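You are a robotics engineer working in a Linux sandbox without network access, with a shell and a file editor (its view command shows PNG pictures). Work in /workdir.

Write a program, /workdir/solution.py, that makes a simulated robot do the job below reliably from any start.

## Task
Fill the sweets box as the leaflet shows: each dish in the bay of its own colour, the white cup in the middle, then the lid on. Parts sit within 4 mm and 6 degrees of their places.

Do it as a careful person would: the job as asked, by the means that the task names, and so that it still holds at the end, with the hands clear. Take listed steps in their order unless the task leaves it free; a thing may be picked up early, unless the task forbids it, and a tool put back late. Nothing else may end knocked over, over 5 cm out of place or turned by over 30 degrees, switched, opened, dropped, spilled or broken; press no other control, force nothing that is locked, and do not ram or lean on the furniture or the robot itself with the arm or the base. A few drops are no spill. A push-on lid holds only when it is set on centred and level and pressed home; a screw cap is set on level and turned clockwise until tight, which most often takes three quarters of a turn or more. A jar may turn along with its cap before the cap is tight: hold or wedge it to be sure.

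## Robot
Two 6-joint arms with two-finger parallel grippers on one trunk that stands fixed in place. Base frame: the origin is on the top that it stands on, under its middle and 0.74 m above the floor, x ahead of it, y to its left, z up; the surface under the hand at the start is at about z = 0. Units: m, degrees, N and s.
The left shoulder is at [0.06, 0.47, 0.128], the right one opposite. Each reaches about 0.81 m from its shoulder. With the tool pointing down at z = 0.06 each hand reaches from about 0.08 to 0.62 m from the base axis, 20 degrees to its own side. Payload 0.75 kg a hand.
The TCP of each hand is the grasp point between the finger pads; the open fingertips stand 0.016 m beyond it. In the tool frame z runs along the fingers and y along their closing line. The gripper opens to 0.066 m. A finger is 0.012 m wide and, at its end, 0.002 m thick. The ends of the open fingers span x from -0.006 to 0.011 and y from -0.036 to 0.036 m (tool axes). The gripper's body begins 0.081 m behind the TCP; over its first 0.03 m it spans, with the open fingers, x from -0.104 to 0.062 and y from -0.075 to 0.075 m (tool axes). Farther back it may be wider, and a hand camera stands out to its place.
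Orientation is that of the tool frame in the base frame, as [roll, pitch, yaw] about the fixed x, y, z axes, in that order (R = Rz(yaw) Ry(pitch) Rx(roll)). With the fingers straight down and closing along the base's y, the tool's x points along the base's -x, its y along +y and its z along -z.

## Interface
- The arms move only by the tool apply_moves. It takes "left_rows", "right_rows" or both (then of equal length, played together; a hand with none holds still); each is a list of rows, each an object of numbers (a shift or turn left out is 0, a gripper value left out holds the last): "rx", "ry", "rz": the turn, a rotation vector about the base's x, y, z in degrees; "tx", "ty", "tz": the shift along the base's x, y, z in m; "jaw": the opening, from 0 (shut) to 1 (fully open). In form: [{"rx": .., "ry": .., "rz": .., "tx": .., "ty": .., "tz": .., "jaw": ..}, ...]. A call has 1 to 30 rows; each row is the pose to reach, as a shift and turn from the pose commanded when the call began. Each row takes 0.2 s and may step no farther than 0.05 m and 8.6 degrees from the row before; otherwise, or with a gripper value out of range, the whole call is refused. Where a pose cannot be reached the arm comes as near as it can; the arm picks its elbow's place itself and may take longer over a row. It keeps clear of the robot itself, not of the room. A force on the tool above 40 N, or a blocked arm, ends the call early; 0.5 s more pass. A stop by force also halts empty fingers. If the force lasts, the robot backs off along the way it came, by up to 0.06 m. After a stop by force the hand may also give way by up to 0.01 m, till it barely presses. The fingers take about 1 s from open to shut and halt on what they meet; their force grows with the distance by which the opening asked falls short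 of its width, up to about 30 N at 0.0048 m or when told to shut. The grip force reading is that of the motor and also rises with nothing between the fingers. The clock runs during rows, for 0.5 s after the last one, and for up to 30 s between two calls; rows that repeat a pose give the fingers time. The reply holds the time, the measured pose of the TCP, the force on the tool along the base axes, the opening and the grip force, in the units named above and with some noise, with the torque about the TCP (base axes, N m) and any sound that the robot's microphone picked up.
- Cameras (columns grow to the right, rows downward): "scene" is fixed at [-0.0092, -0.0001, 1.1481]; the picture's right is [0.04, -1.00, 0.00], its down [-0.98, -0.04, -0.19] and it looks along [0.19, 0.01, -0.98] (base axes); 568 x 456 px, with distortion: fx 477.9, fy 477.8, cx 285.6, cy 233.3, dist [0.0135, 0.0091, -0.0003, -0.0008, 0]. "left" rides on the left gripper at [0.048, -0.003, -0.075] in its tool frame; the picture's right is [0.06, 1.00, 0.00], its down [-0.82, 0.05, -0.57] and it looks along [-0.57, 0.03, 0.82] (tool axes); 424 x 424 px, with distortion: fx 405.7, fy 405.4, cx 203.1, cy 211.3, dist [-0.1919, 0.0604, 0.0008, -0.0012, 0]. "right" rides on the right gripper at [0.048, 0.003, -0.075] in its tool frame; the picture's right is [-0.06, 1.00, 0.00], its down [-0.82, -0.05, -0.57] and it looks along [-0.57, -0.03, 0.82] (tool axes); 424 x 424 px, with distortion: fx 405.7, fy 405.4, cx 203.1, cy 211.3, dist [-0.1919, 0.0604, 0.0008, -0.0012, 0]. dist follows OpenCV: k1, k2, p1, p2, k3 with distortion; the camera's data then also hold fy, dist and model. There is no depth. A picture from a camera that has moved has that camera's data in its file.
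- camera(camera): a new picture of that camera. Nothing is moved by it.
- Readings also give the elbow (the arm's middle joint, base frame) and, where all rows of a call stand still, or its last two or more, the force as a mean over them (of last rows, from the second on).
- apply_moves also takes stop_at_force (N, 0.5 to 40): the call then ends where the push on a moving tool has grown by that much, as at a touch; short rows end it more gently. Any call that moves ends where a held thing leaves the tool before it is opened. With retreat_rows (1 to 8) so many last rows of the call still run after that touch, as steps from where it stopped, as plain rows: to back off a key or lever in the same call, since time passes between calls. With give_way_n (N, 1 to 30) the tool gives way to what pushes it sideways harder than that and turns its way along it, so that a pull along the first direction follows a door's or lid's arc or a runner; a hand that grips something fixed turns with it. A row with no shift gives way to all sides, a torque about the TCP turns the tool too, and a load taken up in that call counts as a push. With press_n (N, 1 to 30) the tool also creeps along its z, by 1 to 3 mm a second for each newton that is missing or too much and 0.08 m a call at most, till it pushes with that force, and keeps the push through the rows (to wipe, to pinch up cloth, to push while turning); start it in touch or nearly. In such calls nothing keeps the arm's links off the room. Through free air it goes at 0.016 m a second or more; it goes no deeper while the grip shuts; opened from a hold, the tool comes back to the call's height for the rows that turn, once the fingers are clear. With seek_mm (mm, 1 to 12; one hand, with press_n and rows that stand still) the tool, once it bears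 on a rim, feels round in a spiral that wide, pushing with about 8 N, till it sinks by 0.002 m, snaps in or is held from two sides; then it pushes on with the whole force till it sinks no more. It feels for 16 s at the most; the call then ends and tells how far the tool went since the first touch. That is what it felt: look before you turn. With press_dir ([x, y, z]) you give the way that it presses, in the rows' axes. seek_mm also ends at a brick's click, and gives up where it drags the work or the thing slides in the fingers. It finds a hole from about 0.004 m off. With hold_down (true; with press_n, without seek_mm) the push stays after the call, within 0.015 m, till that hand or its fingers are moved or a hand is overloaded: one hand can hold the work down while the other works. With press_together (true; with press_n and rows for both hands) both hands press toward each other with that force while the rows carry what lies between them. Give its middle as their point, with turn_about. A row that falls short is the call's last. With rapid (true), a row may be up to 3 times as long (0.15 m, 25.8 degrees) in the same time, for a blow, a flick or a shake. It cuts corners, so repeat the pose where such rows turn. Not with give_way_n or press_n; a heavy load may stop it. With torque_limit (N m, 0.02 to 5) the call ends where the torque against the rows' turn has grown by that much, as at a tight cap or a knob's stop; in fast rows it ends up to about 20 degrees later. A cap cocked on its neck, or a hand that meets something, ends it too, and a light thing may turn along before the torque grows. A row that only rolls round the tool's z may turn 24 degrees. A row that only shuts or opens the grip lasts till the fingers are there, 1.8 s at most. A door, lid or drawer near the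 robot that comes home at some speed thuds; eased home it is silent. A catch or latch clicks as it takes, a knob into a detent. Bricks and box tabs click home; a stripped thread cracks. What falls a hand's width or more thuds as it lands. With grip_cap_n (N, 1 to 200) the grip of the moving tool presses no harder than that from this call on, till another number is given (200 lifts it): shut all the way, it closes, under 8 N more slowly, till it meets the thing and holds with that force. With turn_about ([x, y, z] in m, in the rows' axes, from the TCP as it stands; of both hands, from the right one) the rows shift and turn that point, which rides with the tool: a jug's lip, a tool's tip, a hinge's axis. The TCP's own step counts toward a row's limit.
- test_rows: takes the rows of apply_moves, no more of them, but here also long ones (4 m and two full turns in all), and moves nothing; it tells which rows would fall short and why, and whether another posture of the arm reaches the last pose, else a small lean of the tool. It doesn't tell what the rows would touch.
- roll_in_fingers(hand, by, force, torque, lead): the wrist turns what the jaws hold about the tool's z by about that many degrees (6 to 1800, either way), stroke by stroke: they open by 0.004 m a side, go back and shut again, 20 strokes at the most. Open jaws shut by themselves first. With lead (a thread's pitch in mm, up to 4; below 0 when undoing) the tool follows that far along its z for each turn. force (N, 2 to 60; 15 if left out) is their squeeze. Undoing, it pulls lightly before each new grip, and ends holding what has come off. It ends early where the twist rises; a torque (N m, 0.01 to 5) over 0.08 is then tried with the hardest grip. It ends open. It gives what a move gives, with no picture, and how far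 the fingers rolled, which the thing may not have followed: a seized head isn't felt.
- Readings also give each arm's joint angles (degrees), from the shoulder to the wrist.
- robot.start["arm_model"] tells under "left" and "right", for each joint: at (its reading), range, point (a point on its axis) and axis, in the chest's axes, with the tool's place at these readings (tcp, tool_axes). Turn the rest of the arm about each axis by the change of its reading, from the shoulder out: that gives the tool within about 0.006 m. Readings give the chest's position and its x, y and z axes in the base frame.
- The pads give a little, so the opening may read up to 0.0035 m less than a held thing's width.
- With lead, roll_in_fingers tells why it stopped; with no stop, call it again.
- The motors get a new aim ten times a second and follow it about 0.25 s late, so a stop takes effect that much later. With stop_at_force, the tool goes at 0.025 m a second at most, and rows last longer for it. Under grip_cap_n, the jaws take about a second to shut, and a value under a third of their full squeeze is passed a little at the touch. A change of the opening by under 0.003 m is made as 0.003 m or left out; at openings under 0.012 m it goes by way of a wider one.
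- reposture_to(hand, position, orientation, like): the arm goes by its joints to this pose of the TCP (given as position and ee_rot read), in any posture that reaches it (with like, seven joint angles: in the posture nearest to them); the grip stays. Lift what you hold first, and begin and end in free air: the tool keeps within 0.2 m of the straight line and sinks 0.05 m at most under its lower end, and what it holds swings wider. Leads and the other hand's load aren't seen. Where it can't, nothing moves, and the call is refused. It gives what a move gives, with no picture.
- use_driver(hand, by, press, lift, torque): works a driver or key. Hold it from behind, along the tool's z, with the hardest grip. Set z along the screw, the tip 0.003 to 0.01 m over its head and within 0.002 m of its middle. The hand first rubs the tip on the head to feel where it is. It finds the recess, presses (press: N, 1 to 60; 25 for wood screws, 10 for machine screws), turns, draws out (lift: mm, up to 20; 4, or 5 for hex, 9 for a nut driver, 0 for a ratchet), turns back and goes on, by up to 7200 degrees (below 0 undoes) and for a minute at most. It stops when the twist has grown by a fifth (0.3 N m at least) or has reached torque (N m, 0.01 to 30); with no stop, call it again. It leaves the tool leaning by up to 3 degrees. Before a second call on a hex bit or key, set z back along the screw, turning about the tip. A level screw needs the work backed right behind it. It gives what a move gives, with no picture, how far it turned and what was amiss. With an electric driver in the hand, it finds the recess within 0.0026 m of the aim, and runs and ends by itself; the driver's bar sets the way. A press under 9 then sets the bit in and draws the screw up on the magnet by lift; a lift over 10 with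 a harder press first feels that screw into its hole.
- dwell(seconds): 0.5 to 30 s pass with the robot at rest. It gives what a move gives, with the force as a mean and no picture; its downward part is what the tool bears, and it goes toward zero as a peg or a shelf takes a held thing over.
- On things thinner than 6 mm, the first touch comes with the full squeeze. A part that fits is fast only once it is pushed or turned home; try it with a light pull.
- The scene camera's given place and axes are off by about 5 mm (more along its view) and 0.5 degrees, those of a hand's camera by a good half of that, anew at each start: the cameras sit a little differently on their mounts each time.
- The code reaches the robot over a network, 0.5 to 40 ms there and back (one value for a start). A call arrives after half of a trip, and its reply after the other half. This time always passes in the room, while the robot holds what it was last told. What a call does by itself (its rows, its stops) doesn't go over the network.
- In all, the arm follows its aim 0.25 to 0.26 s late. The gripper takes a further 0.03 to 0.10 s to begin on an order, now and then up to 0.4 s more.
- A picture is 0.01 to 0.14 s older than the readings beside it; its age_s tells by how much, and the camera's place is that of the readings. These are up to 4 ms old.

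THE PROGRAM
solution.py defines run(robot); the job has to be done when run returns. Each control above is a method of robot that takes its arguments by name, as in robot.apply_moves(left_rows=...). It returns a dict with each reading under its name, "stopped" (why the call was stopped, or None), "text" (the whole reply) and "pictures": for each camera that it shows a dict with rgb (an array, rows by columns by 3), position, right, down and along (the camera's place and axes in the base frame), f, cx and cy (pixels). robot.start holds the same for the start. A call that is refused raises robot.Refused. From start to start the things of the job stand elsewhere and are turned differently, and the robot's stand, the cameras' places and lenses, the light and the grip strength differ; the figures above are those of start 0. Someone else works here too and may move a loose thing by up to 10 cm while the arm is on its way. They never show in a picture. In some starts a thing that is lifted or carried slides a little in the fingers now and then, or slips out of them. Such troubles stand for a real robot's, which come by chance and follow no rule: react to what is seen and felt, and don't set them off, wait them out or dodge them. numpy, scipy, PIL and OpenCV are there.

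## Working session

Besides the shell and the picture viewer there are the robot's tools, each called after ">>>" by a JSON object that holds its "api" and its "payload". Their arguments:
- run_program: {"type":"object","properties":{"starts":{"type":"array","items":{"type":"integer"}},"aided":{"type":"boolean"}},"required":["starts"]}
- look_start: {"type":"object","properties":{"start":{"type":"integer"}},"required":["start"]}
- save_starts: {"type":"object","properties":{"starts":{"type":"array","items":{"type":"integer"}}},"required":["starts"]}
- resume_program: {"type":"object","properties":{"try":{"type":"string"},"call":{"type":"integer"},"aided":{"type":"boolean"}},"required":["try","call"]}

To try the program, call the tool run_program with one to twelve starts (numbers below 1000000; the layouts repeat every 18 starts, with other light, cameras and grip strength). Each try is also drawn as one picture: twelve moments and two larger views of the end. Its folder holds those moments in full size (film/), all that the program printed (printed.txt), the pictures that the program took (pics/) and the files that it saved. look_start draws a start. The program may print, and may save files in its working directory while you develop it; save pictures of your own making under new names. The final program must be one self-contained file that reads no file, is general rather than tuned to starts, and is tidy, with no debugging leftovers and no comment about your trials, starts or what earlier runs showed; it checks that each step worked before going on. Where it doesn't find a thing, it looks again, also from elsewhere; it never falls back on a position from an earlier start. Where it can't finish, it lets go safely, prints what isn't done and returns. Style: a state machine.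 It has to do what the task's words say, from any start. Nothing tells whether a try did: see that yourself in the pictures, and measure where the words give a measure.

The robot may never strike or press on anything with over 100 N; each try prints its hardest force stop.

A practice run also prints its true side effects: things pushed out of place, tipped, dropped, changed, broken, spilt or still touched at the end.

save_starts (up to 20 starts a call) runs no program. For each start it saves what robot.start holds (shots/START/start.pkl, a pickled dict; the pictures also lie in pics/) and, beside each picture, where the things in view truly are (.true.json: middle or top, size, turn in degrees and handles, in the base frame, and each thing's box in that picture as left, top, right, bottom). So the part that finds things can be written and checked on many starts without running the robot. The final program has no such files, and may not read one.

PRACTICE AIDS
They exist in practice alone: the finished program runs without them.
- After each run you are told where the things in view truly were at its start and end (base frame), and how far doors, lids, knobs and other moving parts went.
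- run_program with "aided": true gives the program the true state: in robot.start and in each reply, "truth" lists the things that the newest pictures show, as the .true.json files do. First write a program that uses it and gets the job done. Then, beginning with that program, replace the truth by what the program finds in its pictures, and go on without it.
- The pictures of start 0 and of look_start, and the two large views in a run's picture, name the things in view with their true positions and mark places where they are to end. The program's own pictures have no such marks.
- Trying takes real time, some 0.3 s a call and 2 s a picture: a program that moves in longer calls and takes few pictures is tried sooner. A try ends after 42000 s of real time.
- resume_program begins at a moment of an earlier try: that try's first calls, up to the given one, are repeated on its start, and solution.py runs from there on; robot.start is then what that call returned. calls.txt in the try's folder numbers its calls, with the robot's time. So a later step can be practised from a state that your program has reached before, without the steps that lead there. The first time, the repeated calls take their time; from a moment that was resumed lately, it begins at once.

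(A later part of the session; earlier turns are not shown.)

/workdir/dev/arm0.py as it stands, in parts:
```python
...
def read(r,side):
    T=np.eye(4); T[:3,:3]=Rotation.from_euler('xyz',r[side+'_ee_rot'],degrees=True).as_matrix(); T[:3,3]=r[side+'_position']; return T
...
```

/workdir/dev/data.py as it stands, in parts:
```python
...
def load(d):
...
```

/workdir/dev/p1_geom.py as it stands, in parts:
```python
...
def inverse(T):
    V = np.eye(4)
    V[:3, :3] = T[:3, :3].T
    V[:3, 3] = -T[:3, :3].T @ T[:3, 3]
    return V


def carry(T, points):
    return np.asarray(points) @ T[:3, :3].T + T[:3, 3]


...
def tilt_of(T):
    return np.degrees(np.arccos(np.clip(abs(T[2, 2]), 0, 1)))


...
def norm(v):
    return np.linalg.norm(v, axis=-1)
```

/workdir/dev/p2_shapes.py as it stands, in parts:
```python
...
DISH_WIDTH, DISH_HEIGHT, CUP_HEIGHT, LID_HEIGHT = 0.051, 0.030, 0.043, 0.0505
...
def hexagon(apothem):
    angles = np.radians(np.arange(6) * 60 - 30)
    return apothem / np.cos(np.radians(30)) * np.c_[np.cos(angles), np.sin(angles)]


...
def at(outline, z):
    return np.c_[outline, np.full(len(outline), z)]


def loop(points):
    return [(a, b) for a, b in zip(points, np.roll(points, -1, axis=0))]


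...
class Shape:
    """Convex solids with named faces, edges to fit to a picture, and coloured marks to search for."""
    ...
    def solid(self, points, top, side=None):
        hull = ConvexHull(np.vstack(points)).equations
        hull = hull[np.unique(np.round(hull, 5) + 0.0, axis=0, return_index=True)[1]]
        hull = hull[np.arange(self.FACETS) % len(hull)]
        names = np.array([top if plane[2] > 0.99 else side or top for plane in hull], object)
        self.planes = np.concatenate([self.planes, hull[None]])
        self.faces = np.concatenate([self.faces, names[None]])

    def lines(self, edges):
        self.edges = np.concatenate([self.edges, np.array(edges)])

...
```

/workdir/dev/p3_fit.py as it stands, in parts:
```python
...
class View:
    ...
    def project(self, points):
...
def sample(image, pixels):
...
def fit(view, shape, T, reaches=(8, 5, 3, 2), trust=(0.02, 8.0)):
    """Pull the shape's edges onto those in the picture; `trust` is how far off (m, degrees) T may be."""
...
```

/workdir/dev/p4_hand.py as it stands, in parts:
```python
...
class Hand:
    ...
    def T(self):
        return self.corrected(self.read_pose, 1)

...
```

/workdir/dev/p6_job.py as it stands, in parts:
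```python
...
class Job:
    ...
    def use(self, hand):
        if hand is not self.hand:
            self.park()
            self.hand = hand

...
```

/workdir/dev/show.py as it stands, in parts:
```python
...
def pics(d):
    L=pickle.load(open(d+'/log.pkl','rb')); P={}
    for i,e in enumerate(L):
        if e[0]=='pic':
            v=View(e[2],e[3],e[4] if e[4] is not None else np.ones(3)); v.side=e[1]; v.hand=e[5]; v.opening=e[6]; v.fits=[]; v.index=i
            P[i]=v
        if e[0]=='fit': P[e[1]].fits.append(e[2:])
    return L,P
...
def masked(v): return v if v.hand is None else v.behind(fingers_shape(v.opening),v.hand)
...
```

```bash
cd /workdir; cat dev/show.py; wc runs/008_start0/notes.txt; grep -v -E "track|down" runs/008_start0/notes.txt | awk '{print substr($0,1,120)}' | head -330
```

```text
import sys,pickle
from viz import *
from p6_job import *
def pics(d):
    L=pickle.load(open(d+'/log.pkl','rb')); P={}
    for i,e in enumerate(L):
        if e[0]=='pic':
            v=View(e[2],e[3],e[4] if e[4] is not None else np.ones(3)); v.side=e[1]; v.hand=e[5]; v.opening=e[6]; v.fits=[]; v.index=i
            P[i]=v
        if e[0]=='fit': P[e[1]].fits.append(e[2:])
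    return L,P
def shape_of(name,seated):
    r=Room(); r.seated=seated; return r.box() if name=='box' else SHAPES[name]
def masked(v): return v if v.hand is None else v.behind(fingers_shape(v.opening),v.hand)
def render(v,scale=1.2,plain=False):
    w=masked(v); im=draw(v,[],scale)
    for name,T,seated in ([] if plain else v.fits):
        s=shape_of(name,seated); a=draw(w,[(s,T)],scale); b=draw(w,[],scale); m=(a!=b).any(-1); im[m]=a[m]
        if name!='box': w=w.behind(s,T,3)
    return label(im,f"{v.index} {v.side} "+','.join(f[0] for f in v.fits))
if __name__=='__main__':
    L,P=pics('/workdir/runs/'+sys.argv[1]); a=sys.argv[2]
    ids=[i for i in P if int(a.split('-')[0])<=i<=int(a.split('-')[1])] if '-' in a else [max(k for k in P if k<=int(x)) for x in a.split(',')]
    sc=float(sys.argv[3]) if len(sys.argv)>3 else 1.0
    sheet([render(P[i],sc,'plain' in sys.argv) for i in ids],'/tmp/a.png',min(len(ids),max(1,int(1750/(424*sc)))))
  622  7256 39749 runs/008_start0/notes.txt
0 STATE prepare None left 0.00
2 mount left 1.00 170 [0.5, 2.3, -2.6]
6 mount right 0.99 163 [1.1, 1.8, -0.0]
9 STATE survey None right 10.80
11 leaflet 0.99 [520.0, 8.0, 0.0] 0.00
12 STATE align None right 10.80
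16 spot box 0.89 502 [315.2, -27.2, 1.5] 1.58 2.82
21 spot box 0.96 495 [315.5, -26.8, 3.8] 1.53 2.14
26 spot box 0.89 466 [313.5, -27.7, 0.5] 1.55 2.65
28 skew right [-1.3, -2.0, 1.5] 73.13 74.40
30 spot box 0.91 475 [318.7, -29.8, 2.2] 2.96 0.34
37 spot box 0.95 445 [322.8, -32.9, -3.8] -5.66 3.03
42 spot box 0.93 464 [317.1, -22.8, -6.9] -5.54 3.29
44 skew left [-3.0, 0.8, 8.3] 79.36 76.93
46 spot box 0.92 459 [328.1, -30.5, -1.9] 2.68 0.56
48 offset right [4.7, -0.4, -2.2]
49 offset left [-4.7, 0.4, 1.9]
50 STATE take_stock None left 37.50
54 spot red 1.00 136 [132.0, 296.9, 30.4] 37.05 0.93
56 spot purple 0.75 49 [260.2, 413.1, 58.2] 69.53 14.42
58 spot pink 0.96 94 [276.2, 230.3, 37.2] -66.67 0.54
63 spot blue 0.99 138 [126.3, 148.4, 29.6] -2.16 1.11
68 spot yellow 1.00 152 [424.6, 327.4, 39.9] 159.05 0.40
73 spot green 0.88 134 [404.0, 194.0, 39.4] -178.91 0.93
80 spot white 1.00 104 [410.2, -202.0, 52.2] 9.44 0.74
85 spot lid 0.91 280 [313.7, -410.6, 64.1] 35.74 0.47
87 STATE choose None right 67.40
88 plan red left 1.00 [0.0, -16.0, 0.0] seat
89 STATE approach red right 67.40
99 off 0.02 [6.0, -13.7, -39.3] [0.3, -1.7, -0.6]
105 off 0.02 [-0.5, -1.4, -0.8] [0.1, -0.1, 0.6]
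111 off 0 [0.7, -1.6, 0.9] [-0.9, 0.7, -1.0]
112 STATE grip red left 77.80
114 grip 50.20 30.00
120 STATE deliver red left 80.90
132 STATE lower red left 88.50
140 off 21.00 [-0.7, 0.3, 1.3] [-0.7, -0.5, 0.1]
148 off 9.00 [0.5, 0.6, 0.9] [0.3, -0.2, -0.0]
156 off 1.00 [1.0, -0.6, 0.7] [-0.1, 0.8, -0.1]
167 STATE inspect red left 98.10
176 SEAT red [0.6, 0.2, -1.1] [-1.1, -0.0, -0.3]
177 STATE choose red left 100.30
178 plan blue left 0.00 [0.0, 0.0, 0.0] seat
179 STATE approach blue left 100.30
189 off 0.02 [-5.8, -15.1, -42.4] [0.8, -0.9, -0.6]
195 off 0.02 [1.1, -1.4, -0.1] [-0.6, 0.5, -0.5]
201 off 0 [-0.5, -0.9, -0.6] [-0.3, 0.3, 0.0]
202 STATE grip blue left 110.30
204 grip 50.20 29.90
210 STATE deliver blue left 113.40
222 STATE lower blue left 119.60
230 off 21.00 [2.0, -1.2, 3.2] [0.6, 0.3, 0.3]
238 off 21.00 [2.1, -3.0, 3.1] [-0.2, 0.0, 0.0]
246 off 21.00 [0.8, -0.1, 0.0] [-0.0, -0.4, -0.0]
254 off 9.00 [-1.9, 3.9, -5.0] [0.2, 0.1, -0.2]
262 off 9.00 [-0.6, -0.6, 3.2] [-0.4, -0.1, -0.1]
270 off 1.00 [-0.2, -0.2, -0.8] [1.1, -0.3, 0.0]
284 STATE inspect blue left 133.40
293 SEAT blue [1.0, 0.8, -2.7] [-2.4, -2.2, -0.4]
294 STATE choose blue left 135.60
295 plan green left 0.00 [0.0, 0.0, 0.0] seat
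296 STATE approach green left 135.60
306 off 0.02 [-1.0, -18.9, -48.1] [-0.1, -0.1, -0.0]
312 off 0.02 [-0.2, 1.0, 3.0] [0.7, 0.4, -0.4]
318 off 0 [1.4, 0.6, -0.8] [-0.5, -0.6, 0.1]
319 STATE grip green left 144.60
321 grip 50.20 29.90
327 STATE deliver green left 148.00
339 STATE lower green left 153.60
347 off 21.00 [-0.6, 0.3, -0.7] [-1.6, -0.3, -0.2]
355 off 9.00 [0.3, -0.3, 0.3] [-0.6, -0.1, -0.4]
363 off 1.00 [-0.8, -1.0, -2.1] [0.4, -0.1, 0.0]
377 STATE inspect green left 164.80
386 SEAT green [0.9, -0.0, -3.6] [-1.6, 3.0, -0.7]
387 STATE choose green left 167.10
388 plan green right 0.75 [0.0, 0.0, 0.0] seat
389 STATE approach green left 167.10
405 off 0.02 [13.0, 3.9, -47.2] [-0.5, -0.4, 0.6]
411 off 0.02 [-1.0, 1.0, -0.1] [1.8, -1.9, -0.5]
417 off 0.02 [0.1, -1.6, -1.5] [-0.5, -0.5, -0.2]
423 off 0 [1.1, -1.5, -3.6] [0.1, -0.2, -0.3]
429 off 0 [-2.2, 1.0, 3.2] [0.9, 0.8, 0.3]
435 off 0 [1.9, 2.0, 3.6] [1.5, -0.3, -0.1]
441 off 0 [-1.1, -1.7, -3.4] [-0.7, 0.3, 0.5]
447 off 0 [-0.3, -0.0, -1.1] [-0.5, -0.3, -0.1]
448 STATE grip green right 198.50
450 grip 50.30 30.20
456 STATE recover green right 202.90
458 STATE put_aside green right 204.30
499 STATE find green right 223.40
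505 spot green 0.96 147 [96.2, -178.8, 28.6] 91.04 0.23
507 STATE choose green right 229.40
508 plan green right 0.00 [0.0, 0.0, 0.0] seat
509 STATE approach green right 229.40
518 off 0.02 [17.3, -5.5, -52.8] [-0.6, 0.3, -0.5]
524 off 0.02 [1.0, -1.9, -0.6] [0.1, -0.1, -0.5]
530 off 0 [0.6, -0.1, 0.4] [-0.4, -0.2, -0.2]
531 STATE grip green right 238.90
533 grip 50.20 29.50
539 STATE deliver green right 242.00
551 STATE lower green right 249.00
559 off 21.00 [1.4, 0.2, 3.8] [0.4, 1.8, 0.2]
565 STATE recover green right 254.00
567 STATE put_aside green right 255.50
605 STATE find green right 273.70
611 spot green 0.95 146 [97.0, -178.7, 29.0] 91.50 0.38
613 STATE choose green right 279.70
614 plan green right 0.00 [0.0, 0.0, 0.0] seat
615 STATE approach green right 279.70
624 off 0.02 [17.8, -6.4, -52.4] [-0.3, 0.8, -0.3]
630 off 0.02 [0.1, -0.6, 0.9] [0.3, -0.0, -0.2]
636 off 0 [0.3, 0.6, -0.2] [-0.2, -0.2, 0.2]
637 STATE grip green right 289.30
639 grip 50.20 29.60
645 STATE deliver green right 292.70
657 STATE lower green right 299.70
665 off 21.00 [0.4, 0.6, -1.6] [0.6, 0.7, -0.8]
673 off 9.00 [-0.1, 0.2, 0.4] [0.6, 0.5, 0.2]
681 off 1.00 [-1.4, -0.0, -0.1] [0.9, -0.5, 0.1]
695 STATE inspect green right 314.70
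704 SEAT green [1.2, -0.1, -1.1] [1.5, 0.4, 0.2]
705 STATE choose green right 317.00
706 plan purple left 3.0 [0.0, 0.0, 0.0] [120.0, -60.0, 30.0]
707 STATE approach purple right 317.00
719 STATE choose purple left 330.60
720 plan purple left 3.0 [0.0, 0.0, 0.0] [120.0, -60.0, 30.0]
721 STATE approach purple left 330.60
729 off 0.02 [11.4, -14.5, -47.3] [0.0, -0.3, -0.1]
735 off 0.02 [-0.9, 0.3, 1.2] [-0.0, -0.1, -0.6]
741 off 0 [0.4, 0.5, -0.5] [-0.1, 0.2, 0.1]
742 STATE grip purple left 337.00
744 grip 50.20 29.70
750 STATE deliver purple left 340.10
762 STATE lower purple left 350.20
768 off 14.00 [-0.0, -2.5, -2.8] [0.2, -0.8, -0.4]
794 STATE find purple left 361.60
800 spot purple 0.97 141 [117.9, -60.8, 30.3] 90.71 1.14
802 STATE choose purple left 369.00
803 plan purple right 0.00 [0.0, 0.0, 0.0] seat
804 STATE approach purple left 369.00
818 off 0.02 [13.9, -5.8, -52.4] [-0.0, -0.4, -0.6]
824 off 0.02 [-1.0, -1.4, 0.2] [-0.2, -0.0, -0.6]
830 off 0 [0.0, 1.2, -1.1] [0.0, -0.1, 0.4]
831 STATE grip purple right 389.40
833 grip 50.20 30.30
839 STATE deliver purple right 392.80
851 STATE lower purple right 399.90
859 off 21.00 [0.7, 0.3, 0.9] [-1.2, 2.1, 0.1]
867 off 9.00 [-0.6, 2.3, 1.1] [0.4, -1.5, -0.2]
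875 off 9.00 [-1.2, 0.6, 2.1] [-0.0, -0.0, -0.2]
883 off 1.00 [-1.4, -0.8, -0.8] [0.5, -1.5, -0.0]
900 STATE inspect purple right 414.20
909 SEAT purple [-0.8, 1.8, -0.3] [-0.7, 0.1, 0.1]
910 STATE choose purple right 416.40
911 plan yellow left 1.27 [0.0, -16.0, 0.0] seat
912 STATE approach yellow right 416.40
925 off 0.02 [-9.4, -14.6, -47.9] [-7.4, -4.0, 0.2]
931 off 0.02 [-1.4, -5.9, -4.7] [6.9, 2.1, -1.1]
937 off 0.02 [6.3, -0.1, 7.2] [0.2, -0.5, 0.1]
943 off 0.02 [0.4, -0.3, 1.1] [-0.2, -0.3, 0.2]
949 off 0 [-4.8, 0.6, -3.3] [-0.2, 1.0, -0.4]
955 off 0 [-0.3, -0.2, 0.2] [0.2, 0.0, -0.0]
956 STATE grip yellow left 438.20
958 grip 50.20 29.40
964 STATE deliver yellow left 441.60
976 STATE lower yellow left 449.60
984 STATE find_box yellow left 451.60
994 spot box 0.87 670 [323.6, -31.7, 0.6] 3.38 0.61
996 STATE deliver yellow right 469.30
1010 STATE lower yellow left 485.40
1018 off 21.00 [1.4, -0.9, -6.2] [1.5, -0.0, 0.4]
1026 off 21.00 [-0.2, -3.1, 7.4] [-1.0, 0.1, 0.2]
1034 off 21.00 [-1.3, -1.2, 3.2] [0.1, 0.1, 0.0]
1042 off 21.00 [1.9, 1.7, -5.1] [-0.1, -0.5, -0.2]
1050 off 9.00 [0.5, 0.8, -1.9] [-0.3, -0.7, -0.0]
1058 off 1.00 [-0.9, 1.3, -1.2] [-0.0, 0.6, -0.0]
1072 STATE inspect yellow left 499.80
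1081 SEAT yellow [1.3, -1.2, -0.2] [-0.2, 0.0, 0.0]
1082 STATE choose yellow left 502.00
1083 plan pink left 3.0 [0.0, 0.0, 0.0] [120.0, -60.0, 30.0]
1084 STATE approach pink left 502.00
1094 off 0.02 [3.6, 0.1, -41.5] [-1.5, 0.6, -0.9]
1100 off 0.02 [-0.1, 1.6, -0.5] [-1.1, 0.3, -0.2]
1106 off 0 [1.0, -0.4, 0.0] [0.5, -0.7, -0.1]
1107 STATE grip pink left 512.80
1109 grip 50.20 30.20
1115 STATE deliver pink left 515.80
1125 STATE lower pink left 522.60
1131 off 14.00 [0.3, -2.1, 0.3] [0.0, 0.2, 0.2]
1157 STATE find pink left 534.30
1163 spot pink 1.00 142 [118.4, -61.7, 31.1] -90.01 0.97
1165 STATE choose pink left 541.80
1166 plan pink right 0.00 [0.0, 0.0, 0.0] seat
1167 STATE approach pink left 541.80
1181 off 0.02 [14.4, -6.2, -53.2] [0.0, -0.4, -0.8]
1187 off 0.02 [-0.1, -0.4, -0.6] [-0.2, 0.2, -0.7]
1193 off 0 [0.1, -0.2, -0.6] [0.3, -0.6, 0.3]
1194 STATE grip pink right 562.10
1196 grip 50.20 30.00
1202 STATE deliver pink right 565.10
1214 STATE lower pink right 571.20
1222 off 21.00 [0.3, -0.2, -0.0] [-0.1, 0.3, -0.7]
1230 off 9.00 [0.5, 2.2, -1.6] [1.7, -0.7, 0.6]
1238 off 9.00 [-0.4, 0.3, 1.9] [-1.0, 0.2, 0.0]
1246 off 1.00 [0.4, 1.3, 1.5] [1.0, 0.6, 0.7]
1257 STATE inspect pink right 586.60
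1266 SEAT pink [-0.2, 0.5, 1.9] [-1.9, 2.7, -0.7]
1267 STATE choose pink right 588.90
1268 plan white right 0.00 [0.0, 0.0, 0.0] seat
1269 STATE approach white right 588.90
1277 off 0.02 [-1.3, 9.3, -55.0] [-1.1, -2.9, -0.3]
1283 off 0.02 [-0.2, 0.2, 1.6] [-0.5, -0.2, -0.4]
1289 off 0 [0.1, -0.3, -0.1] [0.1, 0.3, -0.5]
1290 STATE grip white right 597.20
1292 grip 50.30 29.50
1298 STATE deliver white right 600.20
1310 STATE lower white right 605.60
1318 off 21.00 [0.7, -1.4, 1.0] [-0.5, 0.8, 0.2]
1326 off 21.00 [0.7, 3.8, 3.6] [0.5, -0.2, 0.2]
1334 off 21.00 [0.1, 0.7, -0.2] [0.4, -0.1, 0.0]
1342 off 9.00 [-0.3, -4.2, -5.1] [-0.4, 0.3, -0.2]
1350 off 9.00 [-0.5, 0.8, 3.0] [1.9, -0.4, -0.1]
1358 off 1.00 [0.0, 1.2, -1.4] [0.6, 0.8, 0.0]
1372 STATE inspect white right 630.50
1381 SEAT white [0.8, -0.0, 0.1] [-0.2, 0.2, 0.6]
1382 STATE choose white right 632.70
1383 plan lid right 0.00 [0.0, 0.0, 0.0] seat
1384 STATE approach lid right 632.70
1392 off 0.02 [9.1, -13.2, -55.3] [1.5, 0.5, -0.8]
1398 off 0.02 [-7.0, 10.4, 13.0] [0.5, -0.3, -0.7]
1404 off 0.02 [0.7, 3.3, 4.1] [-0.0, -0.5, 0.3]
1410 off 0.02 [0.6, 0.0, -0.6] [-0.3, 0.2, -0.1]
1416 off 0 [-4.7, 1.5, -1.1] [-0.2, 0.1, -0.6]
1422 off 0 [-0.5, 1.4, 2.0] [0.4, -1.1, 0.3]
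1428 off 0 [-0.7, -0.8, -4.0] [-0.1, 0.7, 0.3]
1434 off 0 [-0.8, 1.3, 3.1] [0.3, -0.8, -0.4]
1440 off 0 [-0.3, -0.7, -2.0] [-0.1, 0.5, 0.2]
1446 off 0 [-0.2, 0.1, -0.7] [-0.2, 0.5, 0.2]
1447 STATE grip lid right 655.90
1449 grip 0.00 22.50
1450 STATE recover lid right 657.60
1455 STATE find lid right 661.10
1459 spot lid 0.98 300 [314.1, -410.0, 64.1] 35.89 0.37
1461 STATE choose lid right 665.70
1462 plan lid right 0.00 [0.0, 0.0, 0.0] seat
1463 STATE approach lid right 665.70
1469 off 0.02 [8.7, -17.9, -51.4] [1.1, 0.2, -1.4]
1475 off 0.02 [-7.6, 11.4, 8.7] [0.1, 0.1, -0.3]
1481 off 0.02 [-0.9, 3.2, 2.5] [0.0, 0.4, 0.3]
1487 off 0.02 [0.5, 1.2, 1.4] [-0.1, 0.1, 0.2]
1493 off 0 [-3.0, 0.5, -0.4] [-0.2, 0.0, -0.8]
1499 off 0 [-0.1, 1.6, 0.8] [0.4, -1.1, 0.1]
1500 STATE grip lid right 677.50
1502 grip 0.00 20.80
1503 STATE recover lid right 679.30
1508 STATE find lid right 682.80
1512 spot lid 0.97 303 [314.0, -409.9, 64.4] 35.79 0.32
1514 STATE choose lid right 686.50
1515 plan lid right 0.00 [0.0, 0.0, 0.0] seat
1516 STATE approach lid right 686.50
1522 off 0.02 [10.6, -15.5, -53.9] [1.0, 0.9, -1.4]
1528 off 0.02 [-7.4, 10.4, 9.7] [0.2, 0.0, -0.5]
1534 off 0.02 [0.3, 4.0, 2.1] [0.1, 0.1, 0.3]
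1540 off 0.02 [0.3, 1.5, 1.3] [0.1, 0.1, 0.3]
1546 off 0 [-3.8, 0.8, -0.5] [-0.6, 0.0, -0.6]
1552 off 0 [-0.9, 1.3, 0.9] [0.5, -0.8, -0.1]
1553 STATE grip lid right 698.10
1555 grip 0.00 20.80
1556 STATE recover lid right 699.80
1561 STATE find lid right 703.30
1565 spot lid 0.97 303 [314.2, -410.3, 64.2] 35.80 0.40
1567 STATE choose lid right 707.00
1568 plan lid right 0.00 [0.0, 0.0, 0.0] seat
1569 STATE approach lid right 707.00
1575 off 0.02 [9.8, -14.7, -55.8] [0.9, 0.6, -1.4]
1581 off 0.02 [-6.5, 9.7, 11.9] [0.1, 0.3, 0.0]
1587 off 0.02 [1.2, 4.3, 2.2] [0.4, -0.4, 0.4]
1593 off 0.02 [0.1, 0.5, 0.9] [0.2, -0.0, -0.1]
1599 off 0 [-3.8, 1.3, -2.0] [-0.4, 0.4, -0.7]
1605 off 0 [-0.8, 1.6, 0.6] [0.1, -0.6, 0.3]
1606 STATE grip lid right 718.50
1608 grip 0.00 21.70
1609 STATE recover lid right 720.30
1614 STATE find lid right 723.80
1618 spot lid 0.96 298 [314.1, -410.2, 64.1] 35.79 0.37
1620 STATE choose lid right 727.50
1621 plan lid right 0.00 [0.0, 0.0, 0.0] seat
1622 STATE approach lid right 727.50
1628 off 0.02 [10.9, -16.4, -54.8] [1.1, 0.3, -1.6]
1634 off 0.02 [2.6, 1.2, -0.1] [-0.4, 0.9, -1.3]
1640 off 0.02 [-4.8, 11.6, 14.4] [0.6, -1.1, 0.7]
1646 off 0.02 [-3.2, 1.2, -1.3] [-0.3, 0.4, 0.6]
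1652 off 0.02 [-2.7, 0.7, -1.7] [-0.2, 0.5, -0.0]
1658 off 0.02 [-1.1, -0.9, -0.4] [0.1, 0.2, -0.0]
1664 off 0 [-2.3, 1.7, 1.9] [0.1, -0.7, -0.6]
1670 off 0 [-0.9, 1.4, -2.9] [0.1, 0.5, 0.3]
1676 off 0 [-0.6, -0.4, -1.1] [-0.2, 0.6, -0.2]
1677 STATE grip lid right 742.20
1679 grip 0.00 23.10
1680 STATE recover lid right 743.90
1685 STATE find lid right 747.40
1689 spot lid 0.97 299 [314.2, -410.2, 64.3] 35.80 0.41
1691 STATE choose lid right 752.00
1692 plan lid right 0.00 [0.0, 0.0, 0.0] seat
1693 STATE approach lid right 752.00
1699 off 0.02 [8.0, -16.6, -53.1] [1.0, 0.6, -1.7]
1705 off 0.02 [0.1, 1.3, 1.6] [0.3, 0.2, -0.3]
1711 off 0 [-7.6, 11.1, 8.2] [-0.1, -0.0, -0.2]
1717 off 0 [-2.0, 4.1, 0.9] [-0.0, 0.3, 0.2]
1723 off 0 [0.6, 2.1, 1.2] [-0.0, -0.5, 0.1]
1729 off 0 [-0.3, 0.7, 1.2] [0.1, 0.0, -0.0]
1730 STATE grip lid right 763.30
1732 grip 0.00 24.10
1733 STATE recover lid right 765.10
1738 STATE find lid right 768.60
1742 spot lid 0.97 303 [314.1, -410.5, 64.0] 35.78 0.33
1744 STATE choose lid right 772.30
1745 plan lid right 0.00 [0.0, 0.0, 0.0] seat
1746 STATE approach lid right 772.30
1752 off 0.02 [9.8, -16.9, -55.2] [1.0, 0.7, -1.6]
1758 off 0.02 [-6.9, 10.5, 11.2] [0.3, 0.1, 0.1]
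1764 off 0.02 [0.7, 3.7, 3.6] [0.3, -0.5, 0.2]
1770 off 0.02 [0.2, 0.7, 0.9] [0.1, 0.2, 0.1]
1776 off 0 [-3.8, 0.6, -2.2] [-0.4, 0.2, -0.9]
1782 off 0 [-1.0, 2.2, 0.7] [0.2, -0.6, -0.1]
1788 off 0 [0.7, 1.0, 1.1] [-0.0, -1.2, 0.4]
1789 STATE grip lid right 785.20
1791 grip 0.00 23.10
1792 STATE recover lid right 787.00
1797 STATE find lid right 790.50
```

```bash
cd /workdir/dev; sed -n '/^1384 /,/^1461 /p' ../runs/008_start0/notes.txt; python show.py 008_start0 1384-1460 1.0
```

```text
1384 STATE approach lid right 632.70
1390 track lid 0.88 112 moved [0.6, -2.3, -1.1] [0.3, 0.0, -0.6] spread [0.2, 0.2, 0.2, 0.1, 0.2, 0.2]
1392 off 0.02 [9.1, -13.2, -55.3] [1.5, 0.5, -0.8]
1396 track lid 0.72 83 moved [-6.5, 11.2, 11.0] [0.1, 0.4, -0.7] spread [0.1, 0.5, 1.0, 0.4, 0.1, 0.2]
1398 off 0.02 [-7.0, 10.4, 13.0] [0.5, -0.3, -0.7]
1402 track lid 0.79 81 moved [-2.7, 2.6, 3.1] [0.2, -0.4, 0.3] spread [0.1, 0.6, 1.0, 0.4, 0.1, 0.2]
1404 off 0.02 [0.7, 3.3, 4.1] [-0.0, -0.5, 0.3]
1408 track lid 0.80 82 moved [0.4, 0.6, 0.1] [-0.3, 0.2, -0.3] spread [0.1, 0.6, 1.0, 0.3, 0.1, 0.2]
1410 off 0.02 [0.6, 0.0, -0.6] [-0.3, 0.2, -0.1]
1414 track lid 0.81 92 moved [0.0, 1.6, -1.1] [0.0, 0.3, -0.4] spread [0.1, 0.5, 0.8, 0.3, 0.1, 0.2]
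1416 off 0 [-4.7, 1.5, -1.1] [-0.2, 0.1, -0.6]
1420 track lid 0.82 95 moved [-1.6, 1.9, 0.6] [0.0, -0.2, 0.1] spread [0.1, 0.5, 0.7, 0.3, 0.1, 0.2]
1422 off 0 [-0.5, 1.4, 2.0] [0.4, -1.1, 0.3]
1426 track lid 0.84 92 moved [-0.4, -0.2, 1.0] [0.1, -0.1, 0.2] spread [0.1, 0.5, 0.8, 0.3, 0.1, 0.2]
1428 off 0 [-0.7, -0.8, -4.0] [-0.1, 0.7, 0.3]
1432 track lid 0.82 95 moved [0.3, -0.0, -1.1] [-0.0, 0.1, -0.1] spread [0.1, 0.5, 0.7, 0.3, 0.1, 0.2]
1434 off 0 [-0.8, 1.3, 3.1] [0.3, -0.8, -0.4]
1438 track lid 0.83 94 moved [-0.6, 0.2, 1.0] [0.1, -0.0, 0.2] spread [0.1, 0.5, 0.7, 0.3, 0.1, 0.2]
1440 off 0 [-0.3, -0.7, -2.0] [-0.1, 0.5, 0.2]
1444 track lid 0.83 94 moved [-0.4, -0.3, -0.3] [-0.0, -0.1, 0.1] spread [0.1, 0.5, 0.7, 0.3, 0.1, 0.2]
1446 off 0 [-0.2, 0.1, -0.7] [-0.2, 0.5, 0.2]
1447 STATE grip lid right 655.90
1449 grip 0.00 22.50
1450 STATE recover lid right 657.60
1455 STATE find lid right 661.10
1459 spot lid 0.98 300 [314.1, -410.0, 64.1] 35.89 0.37
1461 STATE choose lid right 665.70
```

View /tmp/a.png

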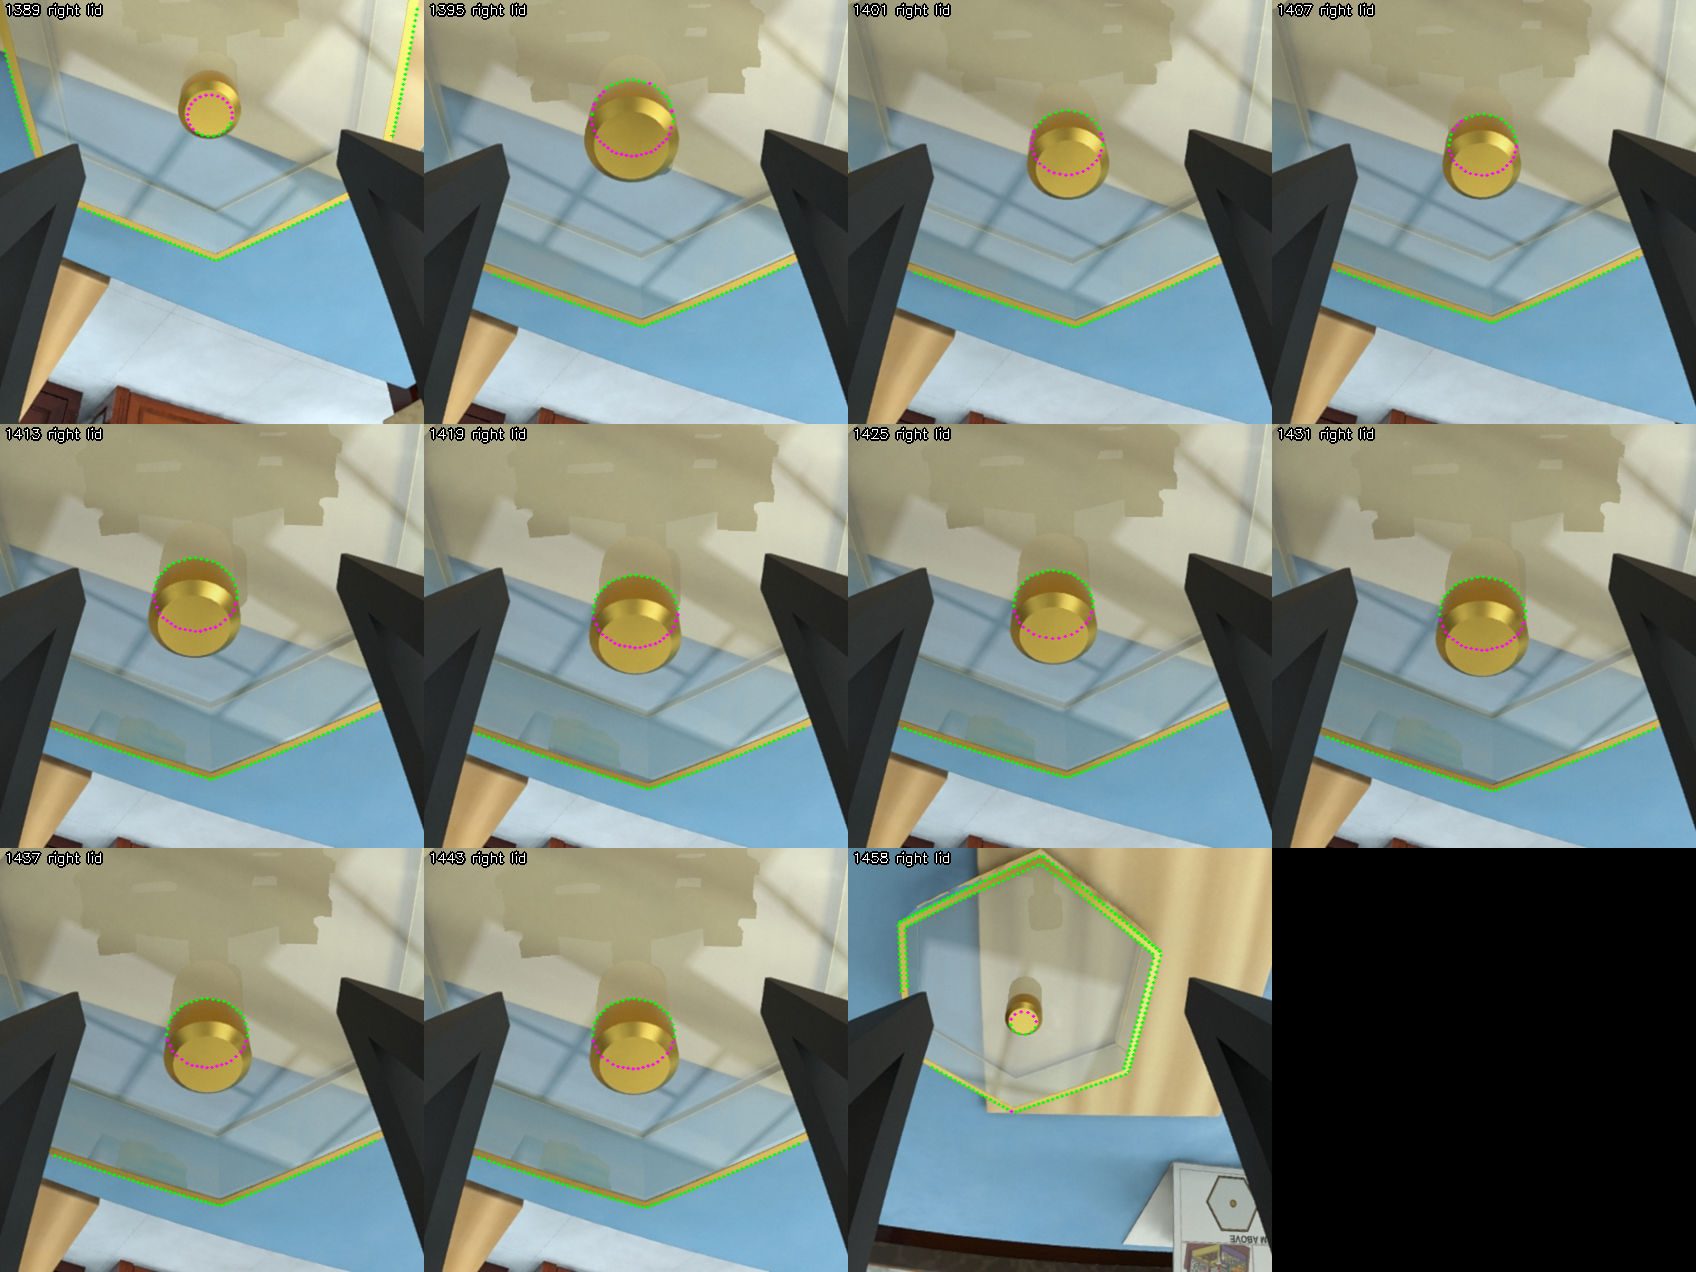

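```bash
cd /workdir/dev; cat viz.py data.py; cat > t18.py <<'E'
from show import *
L,P=pics('/workdir/runs/008_start0')
ims=[]
for i,(x,y) in ((1389,(210,105)),(1395,(208,130)),(1443,(210,195)),(1458,(175,160))):
    im=np.uint8(np.clip(P[i].rgb,0,255))[y-70:y+70,x-70:x+70]
    ims.append(cv2.resize(im,None,fx=3,fy=3,interpolation=cv2.INTER_CUBIC))
cv2.imwrite('/tmp/a.png',np.hstack(ims)[...,::-1])
E
python t18.py; python - <<'E'
import json
t=json.load(open('/workdir/shots/0/pics/000_scene.true.json')) if __import__('os').path.exists('/workdir/shots/0/pics/000_scene.true.json') else None
import glob; print(glob.glob('/workdir/shots/0/*')+glob.glob('/workdir/shots/0/pics/*'))
print(json.dumps(t)[:3000])
E
```

```text
from p3_fit import *
from PIL import Image
def draw(view, items, scale=2, cover=None):
    im=cv2.resize(np.clip(view.rgb,0,255).astype(np.uint8),None,fx=scale,fy=scale,interpolation=cv2.INTER_CUBIC)
    if view.blocked.any():
        b=cv2.resize(view.blocked,None,fx=scale,fy=scale)>0.5
        cs,_=cv2.findContours(b.astype(np.uint8),cv2.RETR_LIST,cv2.CHAIN_APPROX_NONE); cv2.drawContours(im,cs,-1,(255,128,0),1)
    for it in items:
        shape,T=it[:2]; cv=it[2] if len(it)>2 else cover
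        p,n,f,e=outline(view,shape,T)
        if not len(p): continue
        px=view.project(carry(T,p)); o=find_edges(view,px,n,f,e,2)
        for q,oo in zip(px,o):
            c=(0,255,0) if abs(oo)<1 else (255,0,255)
            cv2.circle(im,tuple(np.round(((q+0.5)*scale-0.5)*16).astype(int)),16,c,-1,cv2.LINE_AA,4)
    return im
def sheet(ims,path,cols=2):
    h=max(i.shape[0] for i in ims); w=max(i.shape[1] for i in ims)
    W=np.zeros((h*(-(-len(ims)//cols)),w*cols,3),np.uint8)
    for j,i in enumerate(ims): W[(j//cols)*h:(j//cols)*h+i.shape[0],(j%cols)*w:(j%cols)*w+i.shape[1]]=i
    Image.fromarray(W).save(path)
def label(im,t):
    im=np.ascontiguousarray(im); cv2.putText(im,t,(4,14),0,0.45,(0,0,0),3); cv2.putText(im,t,(4,14),0,0.45,(255,255,255),1); return im
def dark_mask(v):
    m=((v.rgb.max(-1)<75)&(np.ptp(v.rgb,axis=-1)<22)).astype(np.uint8)
    m=cv2.morphologyEx(m,cv2.MORPH_OPEN,np.ones((15,15),np.uint8))
    v.blocked=cv2.dilate(m,np.ones((11,11),np.uint8)).astype(np.float32)
from viz import *
from arm0 import read
import pickle,glob
NAMES={'candied coconut dish':'red','candied ginger dish':'blue','candied kumquat dish':'green','candied lotus seed dish':'purple','candied tamarind dish':'yellow','candied winter melon dish':'pink','melon seed cup':'white','sweets box lid':'lid','lacquer sweets box':'box','sweets box leaflet':'leaflet','sweet dish board':'board1','sweets lid board':'board2'}
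def true_pose(t):
    n=NAMES[t['name']]; c=np.array(t['centre'])
    if n=='box': return yawed(t['yaw']+90,(c[0],c[1],0))
    if n=='leaflet': return yawed(t['yaw']+90,(c[0],c[1],0))@pose((-0.0965,0,0))
    if n=='lid': return yawed(t['yaw']+90,c+(0,0,0.0105))
    return yawed(t['yaw']+90,c+(0,0,t['size'][2]/2))
def load(d):
    L=pickle.load(open(d+'/log.pkl','rb')); truth={}
    for t in L[0][1].get('truth',[]): truth[NAMES[t['name']]]=t
    out=[]; gs={}
    for e in L[1:]:
        if e[0]=='pic':
            g=white_balance(e[4]['pictures'][e[2]]['rgb'])
            if g is not None: gs.setdefault(e[2],[]).append(g)
    for e in L[1:]:
        if e[0]=='pic':
            for t in e[4].get('truth',[]): truth[NAMES[t['name']]]=t
            v=View(e[4]['pictures'][e[2]],camera_pose(e[4]['pictures'][e[2]]),np.median(gs[e[2]],0)); v.cam=e[2]; v.read=e[3]; v.tag=NAMES.get(e[1],e[1]); v.truth=truth; v.run=d; out.append(v)
    return out

import json
def shot(st,cam):
    S=pickle.load(open(f'/workdir/shots/{st}/start.pkl','rb')); p=S['pictures'][cam]; g=white_balance(p['rgb'])
    v=View(p,camera_pose(p),g if g is not None else (1,1,1)); v.read=S; v.cam=cam
    v.truth={NAMES[t['name']]:t for t in json.load(open(f'/workdir/shots/{st}/pics/000_{cam}.true.json'))['things']}
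    return v
def make(tag): return SHAPES[tag]
['/workdir/shots/0/start.pkl', '/workdir/shots/0/pics', '/workdir/shots/0/pics/000_scene.png', '/workdir/shots/0/pics/000_left.json', '/workdir/shots/0/pics/000_left.png', '/workdir/shots/0/pics/000_scene.json', '/workdir/shots/0/pics/000_scene.true.json', '/workdir/shots/0/pics/000_right.true.json', '/workdir/shots/0/pics/000_right.png', '/workdir/shots/0/pics/000_left.true.json', '/workdir/shots/0/pics/000_right.json']
{"time_s": 0.0, "things": [{"name": "lacquer sweets box", "centre": [0.323, -0.035, 0.01], "size": [0.218, 0.189, 0.02], "yaw": -88.0, "tilt": 0, "foot_top_z": [0.0, 0.02], "box": [263, 160, 348, 231]}, {"name": "candied coconut dish", "centre": [0.125, 0.288, 0.015], "size": [0.088, 0.051, 0.03], "yaw": -54.0, "tilt": 0, "foot_top_z": [0.0, 0.03], "box": [145, 247, 180, 280]}, {"name": "candied ginger dish", "centre": [0.121, 0.142, 0.015], "size": [0.088, 0.051, 0.03], "yaw": -93.0, "tilt": 0, "foot_top_z": [0.0, 0.03], "box": [211, 258, 249, 283]}, {"name": "candied kumquat dish", "centre": [0.405, 0.188, 0.025], "size": [0.088, 0.051, 0.03], "yaw": 90.0, "tilt": 0, "foot_top_z": [0.01, 0.04], "box": [197, 143, 235, 167]}, {"name": "candied lotus seed dish", "centre": [0.284, 0.409, 0.02], "size": [0.088, 0.051, 0.03], "yaw": -20.0, "tilt": 12, "foot_top_z": [0.0, 0.04], "box": [103, 180, 137, 215]}, {"name": "candied tamarind dish", "centre": [0.427, 0.322, 0.025], "size": [0.088, 0.051, 0.03], "yaw": 68.0, "tilt": 0, "foot_top_z": [0.01, 0.04], "box": [146, 136, 176, 162]}, {"name": "candied winter melon dish", "centre": [0.266, 0.219, 0.025], "size": [0.088, 0.051, 0.03], "yaw": -158.0, "tilt": 0, "foot_top_z": [0.01, 0.04], "box": [188, 188, 217, 224]}, {"name": "melon seed cup", "centre": [0.408, -0.207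, 0.032], "size": [0.059, 0.051, 0.043], "yaw": 98.0, "tilt": 0, "foot_top_z": [0.01, 0.053], "box": [367, 145, 392, 167]}, {"name": "sweets box lid", "centre": [0.31, -0.415, 0.05], "size": [0.211, 0.182, 0.079], "yaw": -176.0, "tilt": 0, "foot_top_z": [0.01, 0.089], "box": [423, 153, 513, 220]}, {"name": "sweet dish board", "centre": [0.325, 0.25, 0.005], "size": [0.26, 0.3, 0.01], "yaw": -90.0, "tilt": 0, "foot_top_z": [0.0, 0.01], "box": [133, 131, 247, 250]}, {"name": "sweets box leaflet", "centre": [0.615, 0.011, 0.133], "size": [0.42, 0.193, 0.265], "yaw": -91.0, "tilt": 0, "foot_top_z": [0.0, 0.265], "box": [194, -2, 396, 122]}, {"name": "sweets lid board", "centre": [0.302, -0.325, 0.005], "size": [0.26, 0.3, 0.01], "yaw": -82.0, "tilt": 0, "foot_top_z": [0.0, 0.01], "box": [364, 141, 480, 271]}]}
```

View /tmp/a.png

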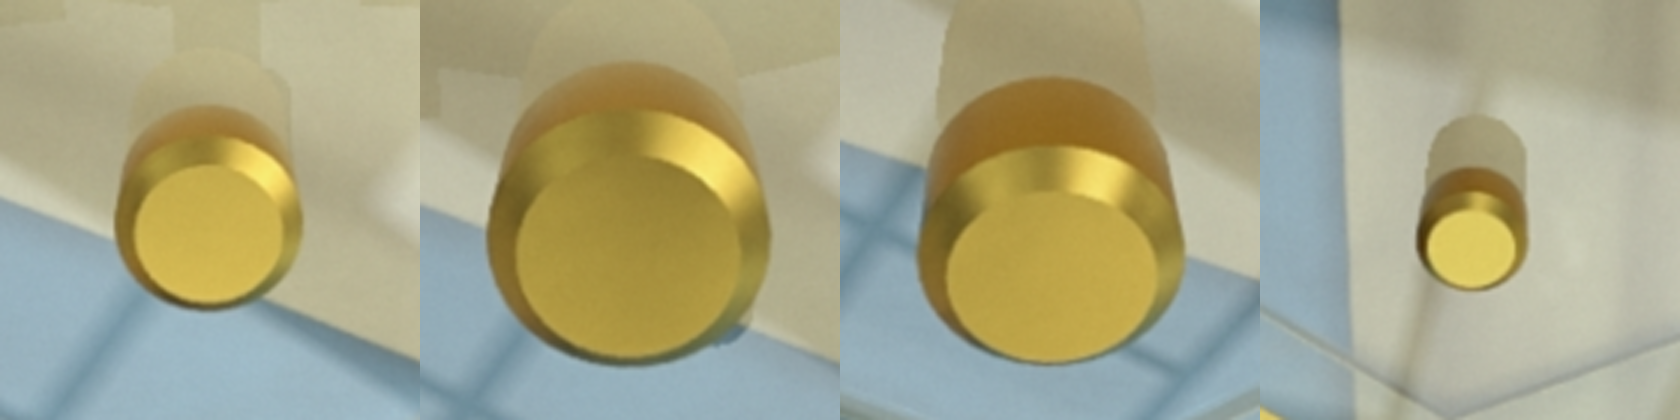

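```bash
cd /workdir/dev; cat > t18.py <<'E'
from show import *
L,P=pics('/workdir/runs/008_start0')
def band():
    outer, inner = hexagon(0.0912), hexagon(0.0865)
    shape = Shape([at(outer, 0), at(outer, -LID_HEIGHT)], 60)
    for side, lining in zip(loop(outer), loop(inner)):
        corners = np.array(side + lining)
        shape.solid([at(corners, 0), at(corners, -0.0005)], "gold band")
    shape.lines(loop(at(outer, 0)) + loop(at(inner, 0)) + loop(at(outer, -0.0005)))
    return shape
B=band(); ims=[]
a=np.radians(np.arange(0,360,6)); C=np.c_[np.cos(a),np.sin(a)]
for i in (1389,1458,1468,84):
    i=max(k for k in P if k<=i); v=masked(P[i]); T=P[i].fits[-1][1]
    r=fit(v,B,T,(5,3,2,2)); print(i,r.share,r.count,r.T[:3,3]*1000,tilt_of(r.T),r.spread*[1e3,1e3,1e3,1,1,1])
    x,y=np.int32(v.project(carry(r.T,(0,0,0.015)))); S=5; h=42
    im=np.uint8(np.clip(v.rgb,0,255))[y-h:y+h,x-h:x+h]; im=cv2.resize(im,None,fx=S,fy=S,interpolation=cv2.INTER_CUBIC)
    for (rad,z),c in zip(((0.0091,0.0283),(0.011,0.0259),(0.011,0.008),(0.011,0.0)),((255,0,0),(0,255,0),(0,0,255),(255,0,255))):
        for q in v.project(carry(r.T,at(C*rad,z))):
            cv2.circle(im,tuple(np.int32(np.round(((q-(x-h,y-h)+0.5)*S-0.5)*16))),20,c,-1,cv2.LINE_AA,4)
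    ims.append(im)
cv2.imwrite('/tmp/a.png',np.hstack(ims)[...,::-1])
E
python t18.py
```

```text
1389 1.0 104 [ 314.3248365  -413.10564446   63.00918661] 0.24566805759573823 [0.32275431 0.61251636 0.16244913 0.40035451 0.37189974 0.20289293]
1458 0.9966101694915255 294 [ 314.07370595 -409.96852878   64.10966215] 0.357433108919956 [0.07933663 0.07910436 0.26494728 0.18374179 0.18689916 0.09026651]
1466 1.0 98 [ 314.57131817 -413.33742029   63.06270267] 0.24923768176418384 [0.3155666  0.67160459 0.19350983 0.43135031 0.34811418 0.22179114]
84 0.9259259259259259 275 [ 313.66943937 -410.65184715   64.06404702] 0.4659575088331081 [0.07250919 0.08616201 0.24487122 0.17919053 0.16649696 0.09166911]
```

View /tmp/a.png

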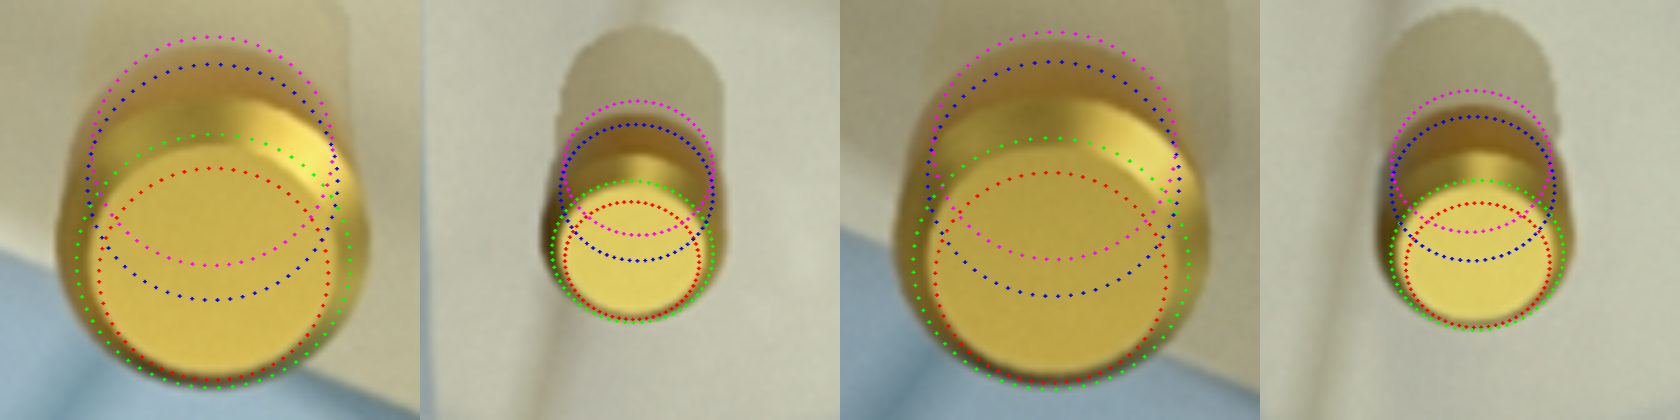

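```bash
cd /workdir/dev; cat > t19.py <<'E'
from show import *
import data
L,P=pics('/workdir/runs/008_start0')
exec(open('t18.py').read().split("B=band()")[0].split("\n",2)[2])
B=band()
a=np.radians(np.arange(0,360,4)); C=np.c_[np.cos(a),np.sin(a)]
V=[]
for i in P:
    if P[i].fits and P[i].fits[-1][0]=='lid':
        v=masked(P[i]); r=fit(v,B,P[i].fits[-1][1],(5,3,2,2))
        if r.count>97 and r.spread[2]<0.0003 and r.share>0.95: V.append((v,r.T)); print(i,r.count,r.T[:3,3]*1000)
def score(rad,z,part):
    s=[]
    for v,T in V:
        eye=carry(inverse(T),v.T[:3,3]); d=eye[:2]/norm(eye[:2]); c=C@d
        m={'all':c>-2,'near':c>0.3,'far':c<-0.3,'side':c<0.3}[part]
        p=v.project(carry(T,at(C[m]*rad,z))); q=v.project(carry(T,at(C[m]*(rad+1e-4),z))); n=(q-p)/norm(q-p)[:,None]
        g=norm(sample(v.rgb,p+0.5*n)-sample(v.rgb,p-0.5*n)); s.append(np.sqrt(g).mean())
    return np.mean(s)
import matplotlib; matplotlib.use('Agg')
E
sed -i '$d' t19.py; cat >> t19.py <<'E'
rs=np.arange(0.008,0.0146,0.0001); zs=np.arange(0.0,0.03,0.0002); ims=[]
for part in ('all','near','side'):
    S=np.array([[score(r,z,part) for z in zs] for r in rs])
    from scipy.ndimage import maximum_filter
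    pk=np.argwhere((S==maximum_filter(S,7)))
    pk=sorted(pk,key=lambda k:-S[tuple(k)])[:6]
    print(part,[(round(rs[i]*1000,1),round(zs[j]*1000,1),round(S[i,j],2)) for i,j in pk])
    ims.append(cv2.resize(np.uint8(255*(S-S.min())/np.ptp(S)),None,fx=4,fy=4))
cv2.imwrite('/tmp/a.png',np.vstack(ims))
E
python t19.py | sed 's/np.float..//g'
```

```text
1389 104 [ 314.3248365  -413.10564446   63.00918661]
1458 294 [ 314.07370595 -409.96852878   64.10966215]
1466 98 [ 314.57131817 -413.33742029   63.06270267]
1511 299 [ 314.01464585 -409.92969466   64.41494163]
1519 100 [ 314.37131753 -413.03439682   63.08369915]
1564 298 [ 314.24573686 -410.29608683   64.16541989]
1572 103 [ 314.81316383 -412.98173049   63.04044022]
1617 295 [ 314.12075044 -410.1552594    64.13275936]
1625 103 [ 314.68122706 -413.14293396   62.87848034]
1688 294 [ 314.24052175 -410.17634686   64.32432004]
1741 298 [ 314.09203681 -410.5403557    64.00910312]
1749 102 [ 314.69385688 -412.96698884   62.99447348]
1800 297 [ 314.24807377 -410.0592687    64.55065783]
all [((10.0), (25.2), (7.52)), ((13.0), (22.0), (6.78)), ((10.4), (26.8), (6.31)), ((13.2), (18.8), (5.51)), ((13.2), (9.4), (4.42))]
near [((10.0), (25.2), (6.81)), ((13.0), (8.6), (5.67)), ((13.2), (22.8), (5.1)), ((13.4), (19.2), (3.5)), ((8.0), (10.8), (2.95)), ((14.2), (0.0), (1.79))]
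side [((12.9), (22.0), (8.02)), ((10.0), (25.2), (8.01)), ((13.2), (18.8), (6.92)), ((9.8), (28.0), (6.7)), ((8.1), (1.8), (1.62))]
```

```bash
cd /workdir/dev; grep -B1 -A1 LOST ../runs/008_start0/notes.txt; python show.py 008_start0 455,564,983,718,385,292,925,931 1.0
```

```text
450 grip 50.30 30.20
454 track green LOST
456 STATE recover green right 202.90
--
559 off 21.00 [1.4, 0.2, 3.8] [0.4, 1.8, 0.2]
563 track green LOST
565 STATE recover green right 254.00
--
980 track yellow 0.96 281 moved [0.0, -0.1, -0.0] [-0.0, -0.1, -0.0] spread [0.0, 0.1, 0.1, 0.1, 0.2, 0.1]
982 track box LOST
984 STATE find_box yellow left 451.60
```

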